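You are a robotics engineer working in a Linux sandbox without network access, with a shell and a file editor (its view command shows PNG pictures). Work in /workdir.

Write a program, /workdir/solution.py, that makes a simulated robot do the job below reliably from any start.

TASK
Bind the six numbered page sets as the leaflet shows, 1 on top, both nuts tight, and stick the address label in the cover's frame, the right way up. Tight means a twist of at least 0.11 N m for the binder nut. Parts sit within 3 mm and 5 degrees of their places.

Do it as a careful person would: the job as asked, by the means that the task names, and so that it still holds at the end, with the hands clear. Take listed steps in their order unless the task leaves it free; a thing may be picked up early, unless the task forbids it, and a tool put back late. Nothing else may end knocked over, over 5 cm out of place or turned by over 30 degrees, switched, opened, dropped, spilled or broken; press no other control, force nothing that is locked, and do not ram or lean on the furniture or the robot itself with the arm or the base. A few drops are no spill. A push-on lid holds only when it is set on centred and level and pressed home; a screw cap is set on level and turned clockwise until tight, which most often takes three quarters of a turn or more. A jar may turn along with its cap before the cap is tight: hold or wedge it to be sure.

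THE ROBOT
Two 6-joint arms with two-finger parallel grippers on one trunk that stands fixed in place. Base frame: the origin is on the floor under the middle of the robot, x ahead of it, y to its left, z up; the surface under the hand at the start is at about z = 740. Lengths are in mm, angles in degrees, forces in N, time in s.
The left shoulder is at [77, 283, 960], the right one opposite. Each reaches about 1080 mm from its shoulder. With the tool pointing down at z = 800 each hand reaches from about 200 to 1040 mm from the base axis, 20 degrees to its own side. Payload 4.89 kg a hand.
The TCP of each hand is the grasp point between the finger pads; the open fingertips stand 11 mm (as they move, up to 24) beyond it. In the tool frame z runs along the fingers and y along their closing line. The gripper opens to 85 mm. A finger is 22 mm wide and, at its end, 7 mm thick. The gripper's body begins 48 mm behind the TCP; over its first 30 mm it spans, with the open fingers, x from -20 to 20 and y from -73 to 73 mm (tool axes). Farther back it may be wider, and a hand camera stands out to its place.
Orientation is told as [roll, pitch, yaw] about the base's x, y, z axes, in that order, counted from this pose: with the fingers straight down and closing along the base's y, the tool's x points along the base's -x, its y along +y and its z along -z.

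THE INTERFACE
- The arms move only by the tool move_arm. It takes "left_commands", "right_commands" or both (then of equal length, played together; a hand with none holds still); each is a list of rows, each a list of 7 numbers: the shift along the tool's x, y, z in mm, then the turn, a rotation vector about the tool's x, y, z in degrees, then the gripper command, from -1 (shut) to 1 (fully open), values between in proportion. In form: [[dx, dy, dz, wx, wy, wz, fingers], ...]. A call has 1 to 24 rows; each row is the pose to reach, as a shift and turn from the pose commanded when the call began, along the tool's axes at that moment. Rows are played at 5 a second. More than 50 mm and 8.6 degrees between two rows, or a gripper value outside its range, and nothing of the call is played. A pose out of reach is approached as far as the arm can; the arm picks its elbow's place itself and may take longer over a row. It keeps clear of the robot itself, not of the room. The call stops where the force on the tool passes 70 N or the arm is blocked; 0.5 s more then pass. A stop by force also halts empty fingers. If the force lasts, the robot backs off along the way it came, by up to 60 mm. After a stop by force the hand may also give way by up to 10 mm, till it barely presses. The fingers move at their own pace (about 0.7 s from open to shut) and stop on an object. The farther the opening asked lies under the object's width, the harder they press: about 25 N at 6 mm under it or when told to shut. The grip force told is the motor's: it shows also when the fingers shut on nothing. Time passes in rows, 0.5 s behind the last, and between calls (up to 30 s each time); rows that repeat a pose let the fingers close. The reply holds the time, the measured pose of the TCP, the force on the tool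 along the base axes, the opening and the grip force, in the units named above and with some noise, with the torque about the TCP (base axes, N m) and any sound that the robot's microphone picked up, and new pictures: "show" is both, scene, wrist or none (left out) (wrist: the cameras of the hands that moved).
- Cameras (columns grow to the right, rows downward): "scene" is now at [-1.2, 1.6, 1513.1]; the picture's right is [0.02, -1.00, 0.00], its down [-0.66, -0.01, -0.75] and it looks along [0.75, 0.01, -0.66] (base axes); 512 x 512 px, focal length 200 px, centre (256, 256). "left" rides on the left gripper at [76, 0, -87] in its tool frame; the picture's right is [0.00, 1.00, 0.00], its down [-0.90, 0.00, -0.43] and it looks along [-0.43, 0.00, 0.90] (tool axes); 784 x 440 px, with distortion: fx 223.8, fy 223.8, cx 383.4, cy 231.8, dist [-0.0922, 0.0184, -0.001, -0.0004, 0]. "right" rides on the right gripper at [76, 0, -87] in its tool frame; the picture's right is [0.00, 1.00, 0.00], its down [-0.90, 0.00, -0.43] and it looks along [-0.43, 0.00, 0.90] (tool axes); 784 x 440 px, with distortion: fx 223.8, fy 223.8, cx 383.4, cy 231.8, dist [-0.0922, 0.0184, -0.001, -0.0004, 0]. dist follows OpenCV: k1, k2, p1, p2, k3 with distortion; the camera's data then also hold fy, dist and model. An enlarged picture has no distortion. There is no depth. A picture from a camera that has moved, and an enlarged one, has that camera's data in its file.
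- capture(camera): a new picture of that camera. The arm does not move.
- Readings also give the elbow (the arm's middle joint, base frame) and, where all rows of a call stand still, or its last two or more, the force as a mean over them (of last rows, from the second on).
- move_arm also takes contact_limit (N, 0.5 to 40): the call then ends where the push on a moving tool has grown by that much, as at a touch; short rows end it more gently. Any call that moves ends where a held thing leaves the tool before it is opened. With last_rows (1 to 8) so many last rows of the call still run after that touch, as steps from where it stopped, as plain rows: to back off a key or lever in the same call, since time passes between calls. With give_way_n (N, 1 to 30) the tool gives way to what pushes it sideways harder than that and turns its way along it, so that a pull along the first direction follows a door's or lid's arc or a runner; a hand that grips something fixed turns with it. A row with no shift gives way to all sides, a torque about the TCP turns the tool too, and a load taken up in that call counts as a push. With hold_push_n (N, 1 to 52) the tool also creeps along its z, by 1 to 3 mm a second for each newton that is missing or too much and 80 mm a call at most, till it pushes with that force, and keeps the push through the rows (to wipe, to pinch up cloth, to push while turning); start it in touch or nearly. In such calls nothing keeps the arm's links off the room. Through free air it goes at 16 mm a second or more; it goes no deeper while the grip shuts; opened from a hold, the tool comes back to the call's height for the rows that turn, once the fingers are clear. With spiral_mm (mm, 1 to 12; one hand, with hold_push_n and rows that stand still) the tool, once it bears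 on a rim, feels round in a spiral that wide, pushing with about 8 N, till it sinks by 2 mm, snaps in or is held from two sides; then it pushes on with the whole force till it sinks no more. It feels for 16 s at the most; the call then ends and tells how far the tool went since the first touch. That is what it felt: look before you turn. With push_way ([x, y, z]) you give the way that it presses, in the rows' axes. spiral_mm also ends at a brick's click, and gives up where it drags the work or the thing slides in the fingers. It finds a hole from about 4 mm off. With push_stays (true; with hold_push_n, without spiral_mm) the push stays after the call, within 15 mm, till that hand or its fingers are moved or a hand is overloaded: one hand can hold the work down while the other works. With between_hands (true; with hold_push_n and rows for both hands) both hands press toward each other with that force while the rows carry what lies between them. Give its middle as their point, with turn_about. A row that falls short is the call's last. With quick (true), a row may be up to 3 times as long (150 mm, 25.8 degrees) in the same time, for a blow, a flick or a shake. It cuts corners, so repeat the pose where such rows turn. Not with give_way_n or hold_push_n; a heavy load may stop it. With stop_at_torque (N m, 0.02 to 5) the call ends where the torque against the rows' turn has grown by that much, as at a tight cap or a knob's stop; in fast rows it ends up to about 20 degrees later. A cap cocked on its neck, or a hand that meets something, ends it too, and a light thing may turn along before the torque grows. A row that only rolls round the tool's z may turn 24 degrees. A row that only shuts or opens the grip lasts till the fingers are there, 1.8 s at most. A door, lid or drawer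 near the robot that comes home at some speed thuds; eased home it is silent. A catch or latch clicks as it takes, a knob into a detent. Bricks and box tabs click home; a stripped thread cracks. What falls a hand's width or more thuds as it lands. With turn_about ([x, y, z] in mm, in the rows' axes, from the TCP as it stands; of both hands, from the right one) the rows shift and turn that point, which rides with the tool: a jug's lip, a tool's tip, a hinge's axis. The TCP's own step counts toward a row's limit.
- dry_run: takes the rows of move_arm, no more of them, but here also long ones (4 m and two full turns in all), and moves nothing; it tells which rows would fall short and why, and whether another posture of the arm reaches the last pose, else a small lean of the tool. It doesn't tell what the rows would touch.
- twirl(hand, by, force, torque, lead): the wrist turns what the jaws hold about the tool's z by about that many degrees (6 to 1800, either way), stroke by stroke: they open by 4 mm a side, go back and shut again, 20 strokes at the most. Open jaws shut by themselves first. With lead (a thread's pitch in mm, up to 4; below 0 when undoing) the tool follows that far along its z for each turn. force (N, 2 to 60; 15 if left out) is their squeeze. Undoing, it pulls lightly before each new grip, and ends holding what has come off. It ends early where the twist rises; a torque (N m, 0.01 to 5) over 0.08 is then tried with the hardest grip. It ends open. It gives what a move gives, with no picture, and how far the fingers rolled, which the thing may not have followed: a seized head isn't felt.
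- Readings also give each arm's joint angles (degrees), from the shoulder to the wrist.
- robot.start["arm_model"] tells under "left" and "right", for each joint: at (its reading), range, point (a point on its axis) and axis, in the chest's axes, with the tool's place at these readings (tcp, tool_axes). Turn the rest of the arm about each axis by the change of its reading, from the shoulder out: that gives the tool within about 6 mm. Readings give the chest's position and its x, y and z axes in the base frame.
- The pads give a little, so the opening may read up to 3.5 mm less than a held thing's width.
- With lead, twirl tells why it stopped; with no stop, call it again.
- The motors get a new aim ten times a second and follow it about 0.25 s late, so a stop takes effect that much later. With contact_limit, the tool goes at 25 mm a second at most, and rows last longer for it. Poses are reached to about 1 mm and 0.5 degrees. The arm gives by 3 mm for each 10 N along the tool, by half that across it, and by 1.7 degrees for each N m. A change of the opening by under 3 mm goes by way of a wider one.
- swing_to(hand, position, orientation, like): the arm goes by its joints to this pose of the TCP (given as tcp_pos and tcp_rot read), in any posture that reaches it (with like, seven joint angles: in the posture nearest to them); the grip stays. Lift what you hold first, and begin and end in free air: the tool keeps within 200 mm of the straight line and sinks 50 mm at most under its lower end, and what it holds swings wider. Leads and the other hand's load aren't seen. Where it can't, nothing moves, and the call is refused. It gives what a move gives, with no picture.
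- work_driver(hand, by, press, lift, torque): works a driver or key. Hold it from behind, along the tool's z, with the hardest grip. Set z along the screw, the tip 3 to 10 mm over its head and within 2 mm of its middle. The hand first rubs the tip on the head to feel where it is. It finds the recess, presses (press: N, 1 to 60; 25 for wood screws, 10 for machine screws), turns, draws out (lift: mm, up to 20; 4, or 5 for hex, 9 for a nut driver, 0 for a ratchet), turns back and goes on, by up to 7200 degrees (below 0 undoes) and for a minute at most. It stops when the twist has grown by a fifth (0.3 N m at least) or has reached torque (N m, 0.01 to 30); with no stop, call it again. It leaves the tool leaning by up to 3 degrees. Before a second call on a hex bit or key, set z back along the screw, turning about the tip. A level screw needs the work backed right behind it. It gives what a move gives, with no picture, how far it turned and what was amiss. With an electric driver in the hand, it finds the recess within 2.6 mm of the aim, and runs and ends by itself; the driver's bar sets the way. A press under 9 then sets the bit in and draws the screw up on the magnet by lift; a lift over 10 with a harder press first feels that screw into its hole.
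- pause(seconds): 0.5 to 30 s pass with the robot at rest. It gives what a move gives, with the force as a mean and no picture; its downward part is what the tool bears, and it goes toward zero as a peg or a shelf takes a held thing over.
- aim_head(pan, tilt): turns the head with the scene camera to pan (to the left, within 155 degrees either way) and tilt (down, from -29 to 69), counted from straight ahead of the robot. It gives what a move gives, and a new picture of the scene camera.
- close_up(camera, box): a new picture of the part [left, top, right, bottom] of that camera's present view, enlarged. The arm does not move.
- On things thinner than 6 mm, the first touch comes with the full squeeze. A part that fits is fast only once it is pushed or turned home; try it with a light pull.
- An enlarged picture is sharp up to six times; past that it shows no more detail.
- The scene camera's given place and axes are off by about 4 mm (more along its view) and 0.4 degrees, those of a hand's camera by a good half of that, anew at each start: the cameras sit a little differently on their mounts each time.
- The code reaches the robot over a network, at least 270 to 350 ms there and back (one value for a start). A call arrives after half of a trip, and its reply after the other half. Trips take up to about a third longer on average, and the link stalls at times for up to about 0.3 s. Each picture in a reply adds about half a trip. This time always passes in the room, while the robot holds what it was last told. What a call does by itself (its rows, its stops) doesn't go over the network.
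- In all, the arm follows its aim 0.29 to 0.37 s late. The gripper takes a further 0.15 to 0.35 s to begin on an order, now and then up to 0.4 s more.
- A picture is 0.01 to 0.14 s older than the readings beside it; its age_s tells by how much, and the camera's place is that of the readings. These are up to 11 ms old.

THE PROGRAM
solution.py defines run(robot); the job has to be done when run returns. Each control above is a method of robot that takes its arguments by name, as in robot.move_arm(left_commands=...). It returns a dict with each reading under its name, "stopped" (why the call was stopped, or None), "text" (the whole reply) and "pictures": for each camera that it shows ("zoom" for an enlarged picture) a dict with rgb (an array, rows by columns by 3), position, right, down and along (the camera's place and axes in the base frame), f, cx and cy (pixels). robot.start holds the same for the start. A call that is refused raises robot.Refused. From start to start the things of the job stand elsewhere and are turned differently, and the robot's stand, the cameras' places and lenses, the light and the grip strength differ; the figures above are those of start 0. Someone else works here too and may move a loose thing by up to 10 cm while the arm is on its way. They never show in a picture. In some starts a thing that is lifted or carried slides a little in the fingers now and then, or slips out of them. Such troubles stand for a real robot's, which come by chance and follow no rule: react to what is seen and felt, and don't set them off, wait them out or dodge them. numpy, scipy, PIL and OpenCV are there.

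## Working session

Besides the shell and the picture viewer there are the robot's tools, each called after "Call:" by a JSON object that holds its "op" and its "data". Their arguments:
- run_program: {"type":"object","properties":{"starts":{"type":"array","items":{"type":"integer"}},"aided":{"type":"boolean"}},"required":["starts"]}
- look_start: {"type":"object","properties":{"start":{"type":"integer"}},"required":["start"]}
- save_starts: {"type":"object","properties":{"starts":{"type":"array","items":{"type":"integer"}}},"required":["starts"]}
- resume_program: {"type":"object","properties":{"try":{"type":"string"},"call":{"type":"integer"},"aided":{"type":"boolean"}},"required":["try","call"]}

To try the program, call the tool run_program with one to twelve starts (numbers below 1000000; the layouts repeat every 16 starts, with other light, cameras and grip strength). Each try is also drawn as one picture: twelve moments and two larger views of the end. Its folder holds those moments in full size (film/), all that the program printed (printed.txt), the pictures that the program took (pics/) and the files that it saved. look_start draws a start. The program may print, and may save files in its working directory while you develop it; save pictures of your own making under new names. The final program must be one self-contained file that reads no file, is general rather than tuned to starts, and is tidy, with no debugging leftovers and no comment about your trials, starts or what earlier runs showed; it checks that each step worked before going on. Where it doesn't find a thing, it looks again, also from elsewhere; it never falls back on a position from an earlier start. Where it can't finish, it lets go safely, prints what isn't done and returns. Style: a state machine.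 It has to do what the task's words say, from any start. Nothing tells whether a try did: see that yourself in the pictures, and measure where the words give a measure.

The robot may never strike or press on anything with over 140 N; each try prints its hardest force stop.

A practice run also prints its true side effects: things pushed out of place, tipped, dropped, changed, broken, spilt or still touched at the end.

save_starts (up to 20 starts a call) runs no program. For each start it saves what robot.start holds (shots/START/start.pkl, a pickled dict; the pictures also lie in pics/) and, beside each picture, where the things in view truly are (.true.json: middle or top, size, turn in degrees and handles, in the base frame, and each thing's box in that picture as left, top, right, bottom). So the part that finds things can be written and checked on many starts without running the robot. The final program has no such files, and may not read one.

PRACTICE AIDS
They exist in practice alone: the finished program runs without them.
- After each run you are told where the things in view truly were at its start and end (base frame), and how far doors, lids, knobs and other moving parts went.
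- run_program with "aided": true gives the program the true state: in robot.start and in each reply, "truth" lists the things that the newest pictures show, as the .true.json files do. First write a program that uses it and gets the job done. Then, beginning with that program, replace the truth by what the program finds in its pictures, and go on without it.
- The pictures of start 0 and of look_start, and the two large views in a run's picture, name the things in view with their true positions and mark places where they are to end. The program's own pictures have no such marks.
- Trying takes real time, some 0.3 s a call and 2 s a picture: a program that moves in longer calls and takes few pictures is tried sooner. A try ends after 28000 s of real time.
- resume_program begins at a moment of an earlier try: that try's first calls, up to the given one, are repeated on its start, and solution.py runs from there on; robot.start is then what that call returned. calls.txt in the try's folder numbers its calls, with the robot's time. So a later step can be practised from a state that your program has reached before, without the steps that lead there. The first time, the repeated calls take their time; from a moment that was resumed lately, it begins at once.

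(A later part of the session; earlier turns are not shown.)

```bash
cd /workdir && sed -n 1,420p src/d_job.py
```

```text
# ---------------------------------------------------------------- the job

# A loose part: how it is found, its sizes, where its holes are and its shape as spheres, both along its x axis.
Kind = namedtuple("Kind", "name shape least turns thick width opening holes spheres")
CLAMP_BAR = Kind("clamp bar", BAR, 1.22, 90, BAR_THICK, BAR_WIDTH, 30.0, (-POST_ASIDE, POST_ASIDE),
                 [(a, 0, 5, 9) for a in range(-66, 67, 22)])
BINDER_NUT = Kind("nut", NUT, 1.05, 0, NUT_THICK, NUT_WIDTH, 38.0, (0,), [(0, 0, 7, 10)])
ATTEMPTS = 10                       # at one step, before the job is given up
ROLL_TILTS = range(36, -55, -15)    # the hand's tilts as it rolls a nut by a quarter turn
FINGER_MARKS = {"under one finger": -1, "under the other finger": 1}    # where a pinch met an unseen thing

# A way to hold a part: the hand, its pose counted from the part, where it takes the part,
# and the heading at which it sets it on the binder.
Grasp = namedtuple("Grasp", "hand grip pick heading")


def nearer_hand(point):
    return min((RIGHT, LEFT), key=lambda hand: norm(point - SHOULDER[hand]))


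def spheres_at(pose, kind):
    return np.array([(*pose.at(*sphere[:3]), sphere[3]) for sphere in kind.spheres])


def nut_height(turned):
    """Of a nut's underside, when it has been turned that far onto its post."""
    return max(COVER_TOP + BAR_THICK, NUT_START - THREAD_PITCH * turned / 360)


def approach(hand, pose):
    """The corridor along the fingers."""
    return corridor(hand, pose, -pose.R[:, 2])


class Job:
    """The state machine. Each state does one step, checks it and returns the next state."""

    def __init__(self, robot):
        self.rig = Rig(robot)
        self.posts = None           # midway between the posts' tips, x away from the robot
        self.rack = self.slots = None
        self.print = None           # the shape of the label's print
        self.frame = None           # the frame on the cover
        self.grasp = None           # how the part in hand is held
        self.nut_tilt = 0           # of the nut last seen: 0 if upright, 90 on its rim, 180 if overturned
        self.calibrated = False
        self.sheets_on = 0
        self.bar_on = False
        self.turned = {}            # how far the nut on each side's post has been turned
        self.loose = []             # the sides whose nuts are to be tightened, in turn
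        self.label_laid = self.label_on = False

    def run(self):
        state, setbacks = self.survey, Counter()
        while state:
            try:
                state = state()
            except Setback as setback:
                print(f"{state.__name__}: {setback}")
                step = tuple(self.undone())
                setbacks[step] += 1
                if state == self.finish:
                    break
                state = self.recover if setbacks[step] < ATTEMPTS else self.finish
        undone = self.undone()
        print("Not done: " + ", ".join(undone) if undone else "The binder is bound and labelled.")

    def undone(self):
        steps = [sheet.name for sheet in SHEETS[self.sheets_on:]] + ["clamp bar"] * (not self.bar_on)
        steps += ["nut"] * (2 - len(self.turned)) + ["tightening"] * bool(self.loose)
        return steps + ["label"] * (not self.label_on)

    def next_step(self):
        if not self.calibrated:
            return self.survey
        if self.sheets_on < len(SHEETS):
            return self.thread_sheet if self.grasp else self.pick_sheet
        if not self.bar_on:
            return self.set_bar if self.grasp else self.pick_bar
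        if self.loose or len(self.turned) < 2:
            return self.check_post if not self.grasp else self.right_nut if self.nut_tilt else self.set_nut
        if not self.label_laid:
            return self.lay_label if self.grasp else self.peel_label
        return self.finish if self.label_on else self.press_label

    def recover(self):
        """Take stock of what is in hand, draw empty hands back and go on from there."""
        rig = self.rig
        rig.call("pause", seconds=1.0)
        if self.grasp and len(self.turned) < 2 and rig.width(self.grasp.hand) < 0.9:
            print("The part has slipped out of the fingers.")
            self.grasp = None
        for hand in (LEFT, RIGHT):
            if not (self.grasp and self.grasp.hand == hand):
                rig.withdraw(hand)
            elif rig.pose(hand).p[2] > COVER_TOP:
                rig.move(hand, within_reach(hand, rig.aim[hand].moved(25 * Z)), step=5)
        return self.find_sheet if self.next_step() == self.pick_sheet else self.next_step()

    def finish(self):
        """Set down whatever is still in hand, and put both hands out of the way."""
        rig = self.rig
        if self.grasp:
            rig.lower(self.grasp.hand, rig.pose(self.grasp.hand).p[2] - TABLE, 4, step=5)
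        for hand in (LEFT, RIGHT):
            rig.withdraw(hand)
        rig.park(LEFT, RIGHT)
        return None

    # ------------------------------------------------------------ finding things

    def overviews(self):
        """Groups of pictures of the table, with the point each one shows: from the head, then from the hands."""
        rig = self.rig
        rig.park(LEFT, RIGHT)
        points = [vec(860, y, 770) for y in (-500, -150, 200, 500)]
        yield [(rig.look("scene", point, 330), point) for point in points]
        middle = self.posts.p[1] if self.posts else 0.0
        for x, aside in ((980, -30), (900, -330), (700, -150), (900, 300), (700, 200), (780, -560)):
            point = vec(x, middle + aside, TABLE)
            hand = nearer_hand(point)
            if rig.visit(hand, point, -150, 400, 24):
                yield [(rig.look(hand, point, 260), point)]

    def candidates(self, shape, height, angles, least):
        """Places on the table that look like a shape, the likeliest of each group of pictures first."""
        for group in self.overviews():
            hits = [hit for picture, point in group
                    for hit in find(picture, shape, level(*point[:2], height), (290, 250), angles, 3)]
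            for hit in sorted(hits, key=lambda hit: -hit.score)[:4]:
                if hit.score > least:
                    NOTE("candidate", hit.score, hit.pose.p, hit.pose.yaw)
                    yield hit.pose

    def survey(self):
        rig = self.rig
        for hand in (LEFT, RIGHT):
            rig.move(hand, within_reach(hand, rig.aim[hand].at_height(1160)), rig.home(hand))
        rig.aim_head(0, 42)
        binder = next(self.candidates(BINDER, BACK_COVER, span(15, 1), 0.5), None)
        if not binder:
            raise Setback("the binder is not in sight")
        self.set_posts(binder.at_height(POST_RIM) @ level(POST_BEHIND))
        self.find_leaflet()
        for side in (1, -1):
            around = binder @ level(-100, 310 * side)
            rack = find_rack(rig.look("scene", around.at(100, 0, 80), 300), around, (130, 170))
            if rack:
                self.set_rack(*rack)
                return self.calibrate
        raise Setback("the rack's tabs are not in sight")

    def find_leaflet(self):
        """The leaflet stands behind the binder, leaning back."""
        behind = (self.posts @ level(160)).at_height(TABLE)
        foot = find(self.rig.look("scene", behind.p, 420), LEAFLET, behind, (120, 220), span(30, 3))[0]
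        if foot.score > 0.5:
            self.rig.obstacles["leaflet"] = Box(foot.pose @ Pose(vec(58, 0, 128), turn(Y, 20)), vec(15, 215, 145))

    def set_posts(self, posts):
        self.posts = posts
        self.rig.obstacles.update(cradle=block(posts, 29, -90, 122, 808),
                                  stack=block(posts, 14, -154, 107, COVER_TOP + 1, 795),
                                  bar=block(posts, 9, -9, 75, COVER_TOP + BAR_THICK),
                                  posts=block(posts, 12, -12, 54, 843))

    def set_rack(self, rack, slots):
        self.rack, self.slots = rack, slots
        full = self.sheets_on < len(SHEETS)
        self.rig.obstacles["rack"] = block(rack, 230, -30, 108 if full else 75, 936 if full else 815)

    def rack_views(self):
        """Pictures of the sheets' tabs: from the left hand, then from the head."""
        rig = self.rig
        middle = self.rack.at_height(915).at(3 * SLOT_PITCH, 0, 0)
        rig.travel(LEFT, Pose(middle + self.rack.R @ vec(-170, 0, 165), tool_axes(self.rack.yaw, 10, 0)))
        rig.fingers(LEFT, 85.0)
        yield rig.look(LEFT, middle, 130)
        rig.park(LEFT)
        yield rig.look("scene", middle, 200)

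    def calibrate(self):
        """Learn how each hand's camera sits, and with it the exact places of the posts and the rack."""
        rig = self.rig
        from_head = self.posts
        self.calibrate_camera(LEFT)
        rig.correct_head(*[posts.at(-POST_BEHIND, 0, BACK_COVER - POST_RIM) for posts in (from_head, self.posts)])
        self.set_rack(self.rack.moved(self.posts.p - from_head.p), self.slots)
        rack = find_rack(next(self.rack_views()), self.rack, (45, 45))
        if not rack or rack[1] != self.slots:
            raise Setback("the head and the hand read the tabs differently")
        self.set_rack(*rack)
        rig.park(LEFT)
        self.find_leaflet()
        self.calibrate_camera(RIGHT)
        self.calibrated = True
        return self.pick_sheet

    def calibrate_camera(self, hand):
        """Look at the posts from several sides, until three views agree."""
        rig = self.rig
        rig.mount[hand] = level()
        sightings = []
        for view in ((90, 165, 15), (-90, 165, 15), WATCHING, (-60, 190, 21), (60, 190, 21), (130, 220, 27)):
            if not rig.visit(hand, self.posts.p, *view):
                continue
            picture = rig.look(hand, self.posts.p, 55 if sightings else 70)
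            tips = find_post_tips(picture, self.posts, 16 if sightings else 25)
            if not tips:
                continue
            self.set_posts(pair_pose(*tips, Z))
            for earlier in itertools.combinations(sightings, 2):
                fit = fit_mount([*earlier, (picture.camera, tips)], self.posts)
                if fit:
                    rig.mount[hand] = fit[0]
                    self.set_posts(fit[1])
                    return
            sightings.append((picture.camera, tips))
        raise Setback("the posts are not in sight")

    def follow_posts(self, picture):
        """The binder has some play in its cradle, so the posts are measured anew for each part."""
        tips = find_post_tips(picture, self.posts, 6)
        NOTE("posts", tips and pair_pose(*tips, Z).p - self.posts.p, tips and norm(tips[1] - tips[0]))
        if tips and abs(norm(tips[1] - tips[0]) - 2 * POST_ASIDE) < 1.5:
            self.set_posts(pair_pose(*tips, Z))

    # ------------------------------------------------------------ page sets and cover

    def over_posts(self, height, behind=0.0):
        """A sheet's pose with its holes at a height over the posts and its held edge raised."""
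        return self.posts.at_height(height) @ Pose(behind * X, turn(Y, 13))

    def watch_posts(self):
        """Have the right hand look down on the posts."""
        rig = self.rig
        view = rig.viewpoint(RIGHT, self.posts.p, *WATCHING)
        if norm(view.p - rig.pose(RIGHT).p) > 25:
            rig.travel(RIGHT, view)

    def find_sheet(self):
        """Look for a sheet that was missed or lost: in the rack, and if it is not there, on the binder."""
        for picture in self.rack_views():
            slot = find_slot(picture, self.rack, SHEETS[self.sheets_on], self.slots[:self.sheets_on + 1])
            if slot is not None:
                self.slots[self.sheets_on] = slot
                return self.pick_sheet
        return self.check_sheet

    def pick_sheet(self):
        rig = self.rig
        self.watch_posts()
        slot = self.slots[self.sheets_on]
        top = (self.rack @ level(slot * SLOT_PITCH - 2)).at_height(FIRST_SLOT_TOP + slot * SLOT_RISE)
        standing = top @ Pose((HOLE_INSET - SHEET_DEPTH) * Z, turn(Y, 90))

        def lifted(shift, lean):
            foot = standing.at(HOLE_INSET, 0, 0) + top.R @ shift
            return Pose(foot, top.R @ turn(Y, 90 - lean)) @ level(-HOLE_INSET)

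        for aslant in (0, 10, 20, 30):
            axes = turn(X, -aslant) @ tool_axes(0, 0, 90)
            pick = top @ Pose(-18.5 * Z - FINGERTIP * axes[:, 2], axes)
            if reachable(LEFT, lifted(20 * Z, 1.5) @ standing.inverse() @ pick, 8):
                break
        hovers = [top @ Pose(shift, turn(Y, -lean)) @ top.inverse() @ pick
                  for shift, lean in ((vec(-30, 0, 95), 18), (vec(0, 0, 42), 6))]
        rig.opening[LEFT] = 22.0
        rig.travel(LEFT, within_reach(LEFT, hovers[0]))
        rig.move(LEFT, hovers[1])
        if rig.touch(LEFT, pick, 8, step=15) is not None:
            raise Setback("the fingers met something over the rack")
        if not 0.9 < rig.fingers(LEFT, 0) < 4.5:
            raise Setback("no sheet is between the fingers")
        self.grasp = Grasp(LEFT, standing.inverse() @ rig.pose(LEFT), pick, self.posts.yaw)
        ways = [lifted(vec(*shift), lean) for shift, lean in (
            ((0, 0, 20), 1.5), ((0, 0, 44), 4), ((6, 0, 80), 10), ((5, 0, 125), 25), ((0, 0, 185), 45))]
        ways += [self.posts.at_height(height) @ Pose(vec(x, y, 0), turn(Y, slope))
                 for x, y, height, slope in ((-175, 200, 970, 25), (-175, 60, 950, 14), (-130, 0, 875, 13))]
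        ways.append(self.over_posts(857, -34))
        rig.move(LEFT, *[within_reach(LEFT, way @ self.grasp.grip) for way in ways])
        return self.thread_sheet

    def measure_sheet(self):
        """Hold the sheet just short of the posts, and see where both are. Returns the grip."""
        rig = self.rig
        hover = self.over_posts(855, -34) @ self.grasp.grip
        if norm(hover.p - rig.pose(LEFT).p) > 8:
            rig.move(LEFT, rig.aim[LEFT].at_height(hover.p[2]), hover, step=10)
        face = rig.pose(LEFT) @ self.grasp.grip.inverse() @ level(z=SHEET_THICK / 2)
        picture = rig.look(RIGHT, (face.p + self.posts.p) / 2, 65)
        self.follow_posts(picture)
        holes = find_holes(picture, face @ level(4), 16, 10, range(-3, 22, 3))
        if not holes:
            raise Setback("the sheet's holes are not in sight")
        NOTE("holes", holes.p - face.p, holes.yaw - face.yaw)
        self.grasp = self.grasp._replace(grip=(holes @ level(z=-SHEET_THICK / 2)).inverse() @ rig.pose(LEFT))
        return self.grasp.grip

    def thread_sheet(self):
        rig = self.rig
        self.watch_posts()
        for offset in ((0, 0), (0, 0), (-1.3, 0), (1.3, 0), (0, 1.3), (0, -1.3)):
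            grip = self.measure_sheet()
            rig.move(LEFT, self.over_posts(846, -22) @ grip, self.over_posts(844, -12) @ grip)
            rig.settle(LEFT, self.over_posts(840.5) @ level(*offset) @ grip, grip.inverse().p)
            free = rig.torque(LEFT, rig.pose(LEFT).p)
            rig.shift(LEFT, -14 * Z, step=3, rest=2)
            if abs((rig.torque(LEFT, rig.pose(LEFT).p) - free) @ self.posts.R[:, 1]) < 0.15:
                break
        else:
            raise Setback("the holes do not go over the posts")
        low = self.over_posts(BACK_COVER + self.sheets_on * SHEET_THICK + 2.5)
        rig.shift(LEFT, (low.p[2] - 826.5) * Z, step=4)
        rig.fingers(LEFT, 10)
        self.grasp = None
        clear = low @ level(-50) @ grip
        rig.move(LEFT, clear, step=10)
        raised = self.posts.R @ turn(Y, 15) @ self.posts.R.T @ clear.R
        rig.move(LEFT, Pose(clear.p + self.posts.R @ vec(-90, 60, 100), raised))
        return self.check_sheet

    def check_sheet(self):
        """See that the sheet lies on the stack: with the right hand, else with the head."""
        rig, sheet = self.rig, SHEETS[self.sheets_on]
        height = BACK_COVER + (self.sheets_on + 1) * SHEET_THICK
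        place = (self.posts @ level(HOLE_INSET - SHEET_DEPTH / 2)).at_height(height)

        def in_place(picture):
            hit = find(picture, lying(sheet), place, 15, span(6, 1))[0]
            NOTE("sheet", sheet.name, hit.score, hit.pose.p - place.p, hit.pose.yaw - place.yaw)
            return hit.score > 0.35 and norm(hit.pose.p - place.p) < 5

        self.watch_posts()
        close = rig.look(RIGHT, place.p, 125)
        if not in_place(close):
            rig.park(LEFT, RIGHT)
            if not in_place(rig.look("scene", place.p, 150)):
                raise Setback(f"{sheet.name} does not lie in its place")
        self.follow_posts(close)
        self.sheets_on += 1
        self.set_rack(self.rack, self.slots)
        return self.next_step()

    # ------------------------------------------------------------ picking loose parts

    def labels(self):
        """Places where the label may lie on its feeder, each taken as an obstacle in its turn."""
        for label in self.candidates(LABEL, LABEL_ON_FEEDER, span(60, 3), 0.6):
            self.set_feeder(label)
            yield label

    def set_feeder(self, label):
        self.rig.obstacles.update(feeder=block(label, 112, -14, 62, LABEL_ON_FEEDER), label=Box(label, vec(36, 52, 2)))

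    def measure(self, kind, hand, guess, reach):
        """The exact pose of a part's underside within reach of a guess, or None."""
        picture = self.rig.look(hand, guess.p, kind.shape.half[0] / 2 + reach + 10)
        face = guess.moved((kind.thick - 2) * Z)
        rough = find(picture, against_ground(kind.shape, guess), face, reach, span(kind.turns, 3))[0]
        NOTE(kind.name, rough.score, rough.pose.p)
        if rough.score < 1.0:
            return None
        if kind is CLAMP_BAR:
            holes = find_holes(picture, rough.pose @ level(z=2, yaw=-90), 14, 5)
            return holes and holes.at_height(guess.p[2]) @ level(yaw=90)
        found = find_nut(picture, rough.pose @ level(z=2))
        if not found:
            return None
        self.nut_tilt, nut = found
        NOTE("found", self.nut_tilt, nut.p, nut.yaw)
        return nut.at_height(guess.p[2])

    def guesses(self, kind):
        """Places where a part may lie, and how far off each may be. A nut that has fallen on the cover comes first."""
        rig, rise = self.rig, 0.7 * kind.thick
        cover = (self.posts @ level(-83)).at_height(COVER_TOP + rise)
        if kind is BINDER_NUT and rig.visit(RIGHT, cover.p, *WATCHING):
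            hit = find(rig.look(RIGHT, cover.p, 125), against_ground(NUT, cover), cover, (62, 104))[0]
            NOTE("on cover", hit.score, hit.pose.p)
            if hit.score > kind.least:
                yield hit.pose.at_height(COVER_TOP), 10
        for place in self.candidates(kind.shape, TABLE + rise, span(kind.turns, 3), kind.least):
            yield place.at_height(TABLE), 45

    def locate(self, kind):
        """Search for a part, and make sure of it with a close look."""
        rig = self.rig
        for guess, reach in self.guesses(kind):
            hand = nearer_hand(guess.p)
            for view in ((-150, 229, 27), (0, 229, 9)):
                part = rig.visit(hand, guess.p, *view) and self.measure(kind, hand, guess, reach)
                if part:
                    if part.p[2] > BACK_COVER:      # the fingertips may come right down to the cover
                        rig.obstacles["stack"] = block(self.posts, 14, -154, 107, COVER_TOP - 11, 795)
                    return part
        raise Setback(f"the {kind.name} is not to be found")

    def side(self):
        """The side, left being positive, of the post whose nut is being worked on."""
        return self.loose[0] if self.loose else 1 if -1 in self.turned else -1

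    def seat(self, kind, heading):
        """Where the bar or the next nut is to be set on."""
        if kind is CLAMP_BAR:
            return level(*self.posts.p[:2], COVER_TOP, heading)
        return level(*self.posts.at(0, POST_ASIDE * self.side(), 0)[:2], NUT_START, heading)

    def can_reach(self, hand, pose):
        """Whether the arm gets to a pose with its forearm clear of the table."""
        x, _, z = posture(hand, pose)[2]
        return reachable(hand, pose) and (z > TABLE + 80 or x < self.posts.p[0] - TABLE_EDGE - 80)

    def pinches(self, kind, part):
        """Ways to pinch a part, the handiest first: the hand, the grip, the part's pose and headings to set it on."""
        if kind is CLAMP_BAR:
            for tilt, hand, end in itertools.product((15, 5, 25, 35), (RIGHT, LEFT), (0, 180)):
                yield hand, pinch(tilt, 180), part @ level(yaw=end), self.posts.yaw + vec(90, -90)
            return
        choices = itertools.product((RIGHT, LEFT), (0, 10, 18, 25, 32, 40, 48, 56), (0, 180), span(165, 15))
```

```bash
cd /workdir && sed -n 420,893p src/d_job.py
```

```text
        choices = itertools.product((RIGHT, LEFT), (0, 10, 18, 25, 32, 40, 48, 56), (0, 180), span(165, 15))
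        for hand, tilt, spin, aside in sorted(
                choices, key=lambda c: c[1] + abs(c[3]) / 10 + c[2] / 40 + 12 * (c[0] == LEFT)):
            askew = outward(hand, part.p) + aside - part.yaw
            if self.nut_tilt != 90 or abs(math.remainder(askew, 180)) <= 7.5:
                yield (hand, level(yaw=askew) @ pinch(tilt, spin), part,
                       outward(hand, self.seat(kind, 0).p) - askew + vec(0, -25, 25))

    def plan_pick(self, kind, part):
        """The first pinch that the arm reaches with room to spare, else the roomiest; or None."""
        rig = self.rig
        best, best_room = None, 5.0
        for hand, grip, lying_at, headings in self.pinches(kind, part):
            ways = approach(hand, lying_at @ grip)
            headings = [heading for heading in headings
                        if all(reachable(hand, (self.seat(kind, heading) @ grip).moved(rise * Z)) for rise in (0, 28))]
            if (headings and all(self.can_reach(hand, way) for way in ways[:2])
                    and all(rig.in_sight(ways[2], part.at(hole, 0, kind.thick)) for hole in kind.holes)):
                rows = [ways[0], *route(hand, ways[0], ways[1:], 15)]
                room = min(rig.room(rows, kind.opening), rig.room(rows, 0, spheres_at(grip.inverse(), kind)) + 5)
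                if room > best_room:
                    best, best_room = Grasp(hand, grip, ways[0], headings[0]), room
            if best_room > 10:
                break
        return best

    def drag_paths(self, kind, part):
        """Shifts that slide a part into the open: back from the binder, along it, then any way."""
        if part.p[2] > BACK_COVER:
            yield np.array([0 * X, -45 * X])
            return
        spheres, boxes = spheres_at(level(), kind) * (1, 1, 1, 0.8), self.rig.obstacles.values()
        paths = [np.cumsum([0 * X, back * X, aside * Y, length * turn(Z, angle) @ X], axis=0)
                 for back, aside, length, angle in itertools.product(
                     (0, 55), span(320, 64), (70, 110, 150), range(0, 360, 20))]
        paths.sort(key=lambda path: np.linalg.norm(np.diff(path, axis=0), axis=1).sum()
                   + 10 * max(880, norm((part.p + path[-1] - SHOULDER[RIGHT])[:2])))
        least = min(5, clearance([part], spheres, boxes) - 1)
        for path in paths:
            places = [part.moved(shift) for shift in polyline(path)]
            if (spheres_at(places[-1], kind)[:, 0].min() > self.posts.p[0] - TABLE_EDGE + 35
                    and clearance(places[-1:], spheres, boxes) > 20 and clearance(places, spheres, boxes) > least):
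                yield path

    def presses(self, kind, part, least):
        """The hands and poses that can put shut fingertips on top of a part."""
        spots = sorted((0.94 * sphere[0] for sphere in kind.spheres), key=abs)
        for tilt, along, hand, aside, spin in itertools.product(
                range(12, 62, 8), spots, (RIGHT, LEFT), (0, -25, 25, -55, 55, -85, 85), (90, 180)):
            point = part.at(along, 0, NUT_WIDTH if self.nut_tilt == 90 else kind.thick)
            press = pressing(point, tool_axes(outward(hand, point) + aside, tilt, spin))
            if self.can_reach(hand, press) and self.rig.room(approach(hand, press), 0) > least:
                yield hand, press

    def plan_drag(self, kind, part):
        """The hand, its pose on the part, and shifts that bring the part within reach or at least nearer."""
        paths = list(self.drag_paths(kind, part))
        enough = [path for path in paths[:30] if self.plan_pick(kind, part.moved(path[-1]))]
        for least in (8, 1):
            presses = list(self.presses(kind, part, least))
            for path, (hand, press) in itertools.product(enough + paths, presses):
                if all(self.can_reach(hand, press.moved(shift)) for shift in path):
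                    rows = [press.moved(shift) for shift in polyline([*path, path[-1] + 40 * Z])]
                    if self.rig.room(rows, 0) > least:
                        return hand, press, path[1:]
        raise Setback(f"the {kind.name} is out of reach")

    def drag(self, kind, part):
        """Slide a part that cannot be pinched where it lies, with the fingertips on top of it."""
        rig = self.rig
        hand, press, shifts = self.plan_drag(kind, part)
        NOTE("drag", hand, press.p, shifts)
        ways = approach(hand, press)
        rig.park(other(hand))
        rig.opening[hand] = 0.0
        rig.travel(hand, ways[4])
        rig.move(hand, ways[3], ways[2], ways[1], press.moved(7 * Z))
        if rig.touch(hand, press.moved(-7.5 * Z), 3) is None:
            raise Setback(f"the {kind.name} is not under the fingertips")
        rig.wipe(hand, [rig.aim[hand].moved(shift) for shift in shifts], 6)
        rig.move(hand, within_reach(hand, rig.aim[hand].moved(40 * Z)))

    def take_hold(self, hand, kind):
        """Shut the fingers on a part. Returns their opening."""
        if abs(self.rig.fingers(hand, 0) - kind.width + 0.8) > 2.5:
            raise Setback(f"the {kind.name} is not between the fingers")
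        return self.rig.width(hand)

    def find_grasp(self, kind):
        """Find a part, and bring it within reach if need be. Returns a way to pinch it."""
        for _ in range(4):
            part = self.locate(kind)
            grasp = self.plan_pick(kind, part)
            if grasp:
                return grasp
            self.drag(kind, part)
        raise Setback(f"the {kind.name} is still out of reach")

    def pinch_part(self, kind):
        rig = self.rig
        if not next(self.labels(), None):
            raise Setback("the label feeder is not in sight")
        grasp = self.find_grasp(kind)
        hand, ways = grasp.hand, approach(grasp.hand, grasp.pick)
        rig.park(other(hand))
        rig.opening[hand] = kind.opening
        rig.travel(hand, ways[4])
        rig.move(hand, ways[3], ways[2])
        part = grasp.pick @ grasp.grip.inverse()
        plain_to_see = self.nut_tilt != 90 and part.p[2] < BACK_COVER
        seen = self.measure(kind, hand, part, 25) if plain_to_see else part
        if not seen or norm(seen.p - part.p) > 8 or norm(turn_vector(part.R.T @ seen.R)) > 8:
            raise Setback(f"the {kind.name} has been moved")
        ways = approach(hand, seen @ grasp.grip)
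        rig.move(hand, ways[1])
        if (rig.touch(hand, ways[0], 6, step=5) or 0) > 3:
            for name, side in FINGER_MARKS.items():
                rig.obstacles[name] = Box(ways[0] @ level(0, side * (kind.opening / 2 + 6), 20), vec(11, 4, 4))
            raise Setback("the fingers came down on something")
        self.take_hold(hand, kind)
        rig.obstacles = {name: box for name, box in rig.obstacles.items() if name not in FINGER_MARKS}
        too_high = (rig.pose(hand) @ grasp.grip.inverse()).p[2] - part.p[2]
        self.grasp = grasp._replace(grip=grasp.grip.moved(too_high * Z), pick=ways[0])

    def lift(self):
        hand, _, pick, _ = self.grasp
        self.rig.move(hand, *approach(hand, pick)[1:], step=30)

    def lower_on(self, kind, goal, grip, least, most=math.inf):
        """Lower the part in hand over the post tips, so that it sinks by an amount between least and most."""
        rig, hand = self.rig, self.grasp.hand

        def sunk():
            NOTE("sunk", POST_TOP - (rig.pose(hand) @ grip.inverse()).p[2], (rig.pose(hand) @ grip.inverse()).p - goal.p)
            return POST_TOP - (rig.pose(hand) @ grip.inverse()).p[2]

        hover = goal.at_height(POST_TOP + 4) @ grip
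        rig.move(hand, hover.moved(5 * Z))
        rig.settle(hand, hover, grip.inverse().p)
        rig.lower(hand, least + 9.2, 4, step=2)
        if sunk() < 1.8:
            rig.feel_for_hole(hand)
        if not least < sunk() < most:
            lowest = rig.aim[hand]
            comes_off = rig.touch(hand, lowest.moved((sunk() + 8) * Z), 2.5, step=2) is None
            if comes_off:
                raise Setback(f"the {kind.name} does not go over the post")
            rig.move(hand, lowest, step=2)

    def let_go(self, kind):
        rig, hand = self.rig, self.grasp.hand
        rig.fingers(hand, kind.opening)
        self.grasp = None
        rig.move(hand, *corridor(hand, rig.aim[hand])[1:3])

    # ------------------------------------------------------------ clamp bar

    def bar_grip(self):
        """The grip on the bar in hand, as its holes show it; or None."""
        rig = self.rig
        hand, grip = self.grasp[:2]
        face = rig.pose(hand) @ grip.inverse() @ level(z=BAR_THICK, yaw=-90)
        holes = find_holes(rig.look(hand, face.p, 55), face, 14, 2)
        NOTE("bar in hand", holes and face.inverse().at(*holes.p), holes and holes.yaw - face.yaw)
        return holes and (holes @ level(z=-BAR_THICK, yaw=90)).inverse() @ rig.pose(hand)

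    def pick_bar(self):
        self.pinch_part(CLAMP_BAR)
        grip = self.bar_grip()
        if not grip or norm(grip.p - self.grasp.grip.p) > 7:
            self.grasp = None
            raise Setback("the bar is not held by its middle")
        self.lift()
        return self.set_bar

    def set_bar(self):
        rig = self.rig
        hand, grip, _, heading = self.grasp
        beside = (self.seat(CLAMP_BAR, heading) @ grip).moved(self.posts.R @ vec(-60, 0, 26))
        rig.travel(hand, corridor(hand, beside)[2], spheres_at(grip.inverse(), CLAMP_BAR))
        rig.move(hand, beside)
        grip = self.bar_grip()
        if not grip:
            raise Setback("the bar's holes are not in sight")
        seat = self.seat(CLAMP_BAR, self.posts.yaw + 90 * np.sign(math.sin(math.radians(heading - self.posts.yaw))))
        self.lower_on(CLAMP_BAR, seat, grip, POST_TOP - COVER_TOP - 2.7)
        self.let_go(CLAMP_BAR)
        top = seat.moved(BAR_THICK * Z)
        picture = rig.look(hand, top.p, 75)
        hit = find(picture, BAR_ON_COVER, top, 10, span(4, 1))[0]
        NOTE("bar on", hit.score, hit.pose.p - top.p, hit.pose.yaw - top.yaw)
        if hit.score < 0.5 or norm(hit.pose.p - top.p) > 6:
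            raise Setback("the bar does not lie on the cover")
        self.follow_posts(picture)
        self.bar_on = True
        return self.check_post

    # ------------------------------------------------------------ nuts

    def check_post(self):
        """See whether the post that is being worked on is bare or has its nut, and where it now stands."""
        rig, side = self.rig, self.side()
        post = self.posts @ level(0, side * POST_ASIDE)
        rig.visit(RIGHT, self.posts.p, *WATCHING)
        picture = rig.look(RIGHT, post.p, 30)
        nut = find_nut_on_post(picture, post.at_height(nut_height(self.turned.get(side, 0)) + NUT_THICK))
        seen = nut or find_post_tip(picture, post, 7)
        if seen:
            self.set_posts(self.posts.moved((seen.p - post.p) * (1, 1, 0)))
        if not nut:
            self.turned.pop(side, None)
            self.loose = []
        elif side not in self.turned:
            self.loose = [side, -side, side] if self.turned else [side]     # tightening one nut eases the other
            self.turned[side] = 0.0
        return self.turn_nut if nut else self.pick_nut

    def pick_nut(self):
        self.pinch_part(BINDER_NUT)
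        self.lift()
        return self.next_step()

    def plan_rolls(self):
        """Where to put down the nut in hand, and the hand and the heading with which it can be rolled over there."""
        rig = self.rig
        carrier, grip, pick, _ = self.grasp

        def feasible(hand, poses):
            return all(self.can_reach(hand, pose) for pose in poses) and rig.room(poses, BINDER_NUT.opening) > 12

        for aside, ahead in itertools.product(sorted(span(400, 80), key=abs), (-130, -170, -210)):
            point = self.posts.at_height(TABLE).at(ahead, aside, 0)
            for hand, heading in itertools.product((RIGHT, LEFT), range(0, 360, 15)):
                place = level(*point, heading + 180 if self.nut_tilt == 90 else (pick @ grip.inverse()).yaw)
                if (feasible(hand, [rolling(point + up * Z, heading, tilt) for up in (10, 70) for tilt in ROLL_TILTS])
                        and feasible(carrier, corridor(carrier, place @ grip))):
                    if find(rig.look("scene", point, 200), NUT, place.moved(9 * Z), 50)[0].score < BINDER_NUT.least:
                        return place, hand, heading
                    break
        raise Setback("there is no room to turn the nut over")

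    def right_nut(self):
        """Put a nut that is not upright down in the open, and roll it onto its collar, a quarter turn at a time."""
        rig = self.rig
        carrier, grip = self.grasp[:2]
        rig.park(carrier)
        place, hand, heading = self.plan_rolls()
        NOTE("rolls", place.p, place.yaw, hand, heading)
        ways = corridor(carrier, place @ grip)
        rig.travel(carrier, ways[3], spheres_at(grip.inverse(), BINDER_NUT))
        rig.move(carrier, ways[2], ways[1])
        self.put_down(carrier)
        rig.move(carrier, *ways[1:4])
        rig.park(other(hand))
        rig.opening[hand] = BINDER_NUT.opening
        rig.travel(hand, rolling(place.p + 70 * Z, heading, ROLL_TILTS[0]))
        for back, height in ((3, 14.5),) if self.nut_tilt == 90 else ((0, 10), (6.5, 14.5)):
            point = level(*place.p, heading).at(-back, 0, height)
            rig.move(hand, rolling(point + 14 * Z, heading, ROLL_TILTS[0]))
            rig.touch(hand, rolling(point, heading, ROLL_TILTS[0]), 5)
            self.take_hold(hand, BINDER_NUT)
            rig.move(hand, *[rolling(point + 30 * Z, heading, tilt) for tilt in ROLL_TILTS])
            self.put_down(hand)
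            rig.move(hand, *[rolling(point + 60 * Z, heading, tilt) for tilt in ROLL_TILTS[::-1]])
        return self.pick_nut

    def put_down(self, hand):
        """Lower the nut in a hand until it meets the table, and let go."""
        self.rig.lower(hand, 40, 3)
        self.rig.fingers(hand, BINDER_NUT.opening)
        self.grasp = None

    def gauge_nut(self, seat):
        """Touch the cover with the nut and look at its hole, to learn the grip. If it sits badly, leave it there."""
        rig = self.rig
        hand, grip = self.grasp[:2]
        ways = corridor(hand, seat.at_height(COVER_TOP).moved(-55 * X) @ grip)
        rig.travel(hand, ways[3], spheres_at(grip.inverse(), BINDER_NUT))
        rig.move(hand, ways[2], ways[1], ways[0].moved(10 * Z))
        rig.lower(hand, 18, 3, step=2)
        deeper = ways[0].p[2] - rig.pose(hand).p[2]
        rig.shift(hand, 2 * Z)
        picture = rig.look(hand, (rig.pose(hand) @ grip.inverse()).at(0, 0, NUT_THICK), 25)
        top = rig.pose(hand) @ grip.inverse() @ level(z=NUT_THICK + deeper)
        hole = find(picture, NUT_HOLE, top, 8)[0]
        NOTE("nut in hand", deeper, hole.score, top.inverse().at(*hole.pose.p))
        if deeper > 1.1 or hole.score < 0.4 or norm(hole.pose.p - top.p) > 6:
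            self.put_down(hand)
            raise Setback("the nut sits badly in the fingers")
        grip = (hole.pose @ level(z=-NUT_THICK)).inverse() @ rig.pose(hand)
        rig.move(hand, ways[0].moved(34 * Z), (seat @ grip).moved(20 * Z))
        return grip

    def set_nut(self):
        seat, depth = self.seat(BINDER_NUT, self.grasp.heading), POST_TOP - NUT_START
        self.lower_on(BINDER_NUT, seat, self.gauge_nut(seat), depth - 1.2, depth + 3)
        self.let_go(BINDER_NUT)
        return self.check_post

    def plan_strokes(self, post):
        """The hand, its grip and the headings between which it turns the nut, whole eighths of a turn apart."""
        hands = sorted((RIGHT, LEFT), key=lambda hand: norm(self.rig.pose(hand).p - post))
        for tilt, hand in itertools.product((0, 8, 14, 20, 26, 32), hands):
            middle, grip = outward(hand, post), pinch(tilt, 0)
            for half in (112.5, 90, 67.5):
                poses = [level(*post[:2], NUT_START, middle + aside) @ grip for aside in span(half, 15)]
                if (all(reachable(hand, pose, 8) for pose in poses)
                        and self.rig.room([pose.moved(20 * Z) for pose in poses], BINDER_NUT.opening) > 8):
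                    return hand, grip, middle + half, middle - half
        raise Setback("no hand can turn the nut")

    def turn_nut(self):
        """Turn a nut briskly while it runs free, then in small steps with the twist measured."""
        rig, side = self.rig, self.side()
        post = self.seat(BINDER_NUT, 0).p
        hand, grip, first, last = self.plan_strokes(post)

        def holding(heading, ahead=0.0):
            return level(*post[:2], nut_height(self.turned[side] + ahead), heading) @ grip

        def screw(start, end, **options):
            """Returns the heading reached."""
            rows = route(hand, rig.aim[hand], [holding(angle, start - angle) for angle in stages(start, end, 8)])
            if rig.play(hand, rows + rows[-1:] * 2, **options):
                middle = (start + end) / 2
                end = middle + (level(yaw=-middle) @ rig.pose(hand) @ grip.inverse()).yaw
            self.turned[side] += start - end
            return end

        rig.park(other(hand))
        rig.opening[hand] = BINDER_NUT.opening
        ways = corridor(hand, holding(first))
        rig.travel(hand, ways[2])
        rig.move(hand, ways[1])
        rig.move(hand, ways[0], step=8, rest=3)
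        heading, narrowest, greatest = first, self.take_hold(hand, BINDER_NUT), 0.0
        easy_steps = 0 if self.turned[side] else 3
        for _ in range(70):
            if heading <= last:
                rig.fingers(hand, BINDER_NUT.opening)
                rig.follow(hand, [holding(angle) for angle in stages(last, first, 22) + [first] * 3], quick=True)
                heading, narrowest = first, self.take_hold(hand, BINDER_NUT)
            if easy_steps >= 3:
                heading = screw(heading, last, stop_at_torque=0.09)
                easy_steps = 0 if rig.now["stopped"] else 3
                continue
            heading = screw(heading, max(last, heading - 5))
            twist = rig.twist(hand, post)
            NOTE("creep", side, self.turned[side], twist)
            greatest, narrowest = max(greatest, twist), min(narrowest, rig.width(hand))
            riding_over_corners = rig.width(hand) > narrowest + 1.2
            if greatest >= (TIGHT if riding_over_corners else WELL_TIGHT):
                break
            easy_steps = easy_steps + 1 if abs(twist) < TIGHT / 2 and not riding_over_corners else 0
        else:
            raise Setback("the nut does not get tight")
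        rig.fingers(hand, BINDER_NUT.opening)
        rig.move(hand, *corridor(hand, rig.aim[hand])[1:3])
        self.loose.pop(0)
        return self.next_step()

    # ------------------------------------------------------------ label

    def fingertips(self, *point):
        """The left hand's pose with its shut fingertips at a point over the frame."""
        for tilt in range(12, 45, 3):
            axes = tool_axes(outward(LEFT, self.frame.p), tilt, -90)
            if reachable(LEFT, Pose(self.frame.at(30, -42, 20) - FINGERTIP * axes[:, 2], axes), 8):
                break
        return pressing(self.frame.at(*point), axes)

    def watch_frame(self):
        """Have the left hand look down on the cover, and measure the frame. Returns the picture."""
        rig = self.rig
        guess = (self.posts @ level(-FRAME_AHEAD)).at_height(COVER_TOP)
        rig.opening[LEFT] = 85.0
        rig.travel(LEFT, rig.viewpoint(LEFT, guess.p, -150, 215, 18))
        picture = rig.look(LEFT, guess.p, 70)
        frame = find(picture, FRAME, guess, 10, span(4, 0.5))[0]
        NOTE("frame", frame.score, frame.pose.p - guess.p, frame.pose.yaw - guess.yaw)
        if frame.score < 0.4:
            raise Setback("the frame is not in sight")
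        self.frame = frame.pose
        return picture

    def locate_label(self):
        """Search for the label, make sure of it with a close look and learn its print."""
        rig = self.rig
        for guess in self.labels():
            if rig.visit(RIGHT, guess.p, 90, 210, 15):
                rough = find(rig.look(RIGHT, guess.p, 130), LABEL, guess, 110, span(45, 3))[0]
                picture = rig.look(RIGHT, rough.pose.p, 70)
                exact = find(picture, LABEL_EDGES, rough.pose, 8, span(5, 0.5))[0]
                NOTE("label", rough.score, exact.score, exact.pose.p, exact.pose.yaw)
                if rough.score > 0.55 and exact.score > 0.35:
                    self.set_feeder(exact.pose)
                    self.print = printed(picture, exact.pose)
                    return exact.pose
        raise Setback("the label is not to be found")

    def peel_label(self):
        rig = self.rig
        label, grip = self.locate_label(), label_grip(67)
        rig.opening[RIGHT] = 24.0
        rig.travel(RIGHT, label @ level(-70, 0, 90) @ grip)
        rig.move(RIGHT, label @ level(-55, 0, 45) @ grip)
        again = find(rig.look(RIGHT, label.p, 60), self.print, label, 10, span(4, 1))[0]
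        NOTE("label again", again.score, again.pose.p - label.p, again.pose.yaw - label.yaw)
        if again.score < 0.45 or norm(again.pose.p - label.p) > 7:
            raise Setback("the feeder has been moved")
        rig.move(RIGHT, label @ level(-45) @ grip)
        if rig.touch(RIGHT, label @ grip, 5, step=5) is not None:
            raise Setback("the fingers met something at the feeder")
        rig.fingers(RIGHT, 0)
        self.grasp = Grasp(RIGHT, label_grip(72), label @ grip, self.posts.yaw)
        peeling = [label @ Pose(vec(0, -10, rise), turn(X, -roll)) @ level(0, 10) @ grip
                   for roll, rise in ((4, 0), (8, 0), (12, 0), (14, 2), (14, 5), (14, 10), (12, 20), (0, 70))]
        rig.move(RIGHT, *peeling, step=5)
        return self.lay_label

    def lay_label(self):
        """Lay the label's free end in the frame, pin it with the other hand and draw the fingers out."""
        rig = self.rig
        self.watch_frame()
        frame, grip = self.frame, self.grasp.grip
        wanted = frame @ level(0.4, 0.4, 1.5)
        aim = wanted @ level(z=8.5)
        rig.move(RIGHT, aim @ level(-70, -60, 60) @ grip, aim @ level(z=36) @ grip)
        for _ in range(5):
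            rig.move(RIGHT, aim @ grip, step=6)
            label = find(rig.look(LEFT, frame.p, 70), self.print, wanted, 22, span(15, 0.5))[0]
            NOTE("print", label.score, frame.inverse().at(*label.pose.p), label.pose.yaw - frame.yaw)
            if label.score < 0.45:
                self.grasp = None
                raise Setback("the label is not in the fingers")
            if norm(label.pose.p - wanted.p) < 1.0 and abs(label.pose.yaw - wanted.yaw) < 1.6:
                break
            aim = wanted @ label.pose.inverse() @ aim
        rig.opening[LEFT] = 0.0
        rig.move(LEFT, within_reach(LEFT, self.fingertips(6, 35, 70)), self.fingertips(6, 20, 16))
        if rig.lower(LEFT, 22, 3) is None:
            raise Setback("the fingertips do not meet the label")
        rig.play(LEFT, [rig.aim[LEFT]] * 8, push_stays=True, **rig.pushing(LEFT, 20))
        rig.fingers(RIGHT, 5)
        self.grasp, self.label_laid = None, True
        rig.shift(RIGHT, frame.R @ vec(-11, -26, 0), step=1.2)
        rig.move(RIGHT, rig.aim[RIGHT] @ level(z=-50), (rig.aim[RIGHT] @ level(z=-100)).moved(vec(0, -100, 60)))
        return self.press_label

    def press_label(self):
        rig = self.rig
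        rig.opening[LEFT] = 0.0
        for aside in (20, 0, -20, -39, 39):
            rig.let_up(LEFT)
            rig.move(LEFT, *[self.fingertips(-24, aside, z) for z in (9, 2)], step=15)
            rig.wipe(LEFT, [self.fingertips(27, aside, 0)], 6)
        rig.let_up(LEFT)
        rig.move(LEFT, within_reach(LEFT, self.fingertips(0, 35, 70)))
        return self.inspect

    def inspect(self):
        picture = self.watch_frame()
        label = find(picture, self.print, self.frame.moved(0.3 * Z), 10, span(8, 0.5))[0]
        NOTE("end", label.score, self.frame.inverse().at(*label.pose.p), label.pose.yaw - self.frame.yaw)
        if label.score < 0.45:
            raise Setback("the label does not lie flat in the frame")
        self.label_on = norm(label.pose.p - self.frame.p) < 3 and abs(label.pose.yaw - self.frame.yaw) < 5
        if not self.label_on:
            print("The label is stuck off the frame's middle.")
        return self.finish


def run(robot):
    Job(robot).run()
```

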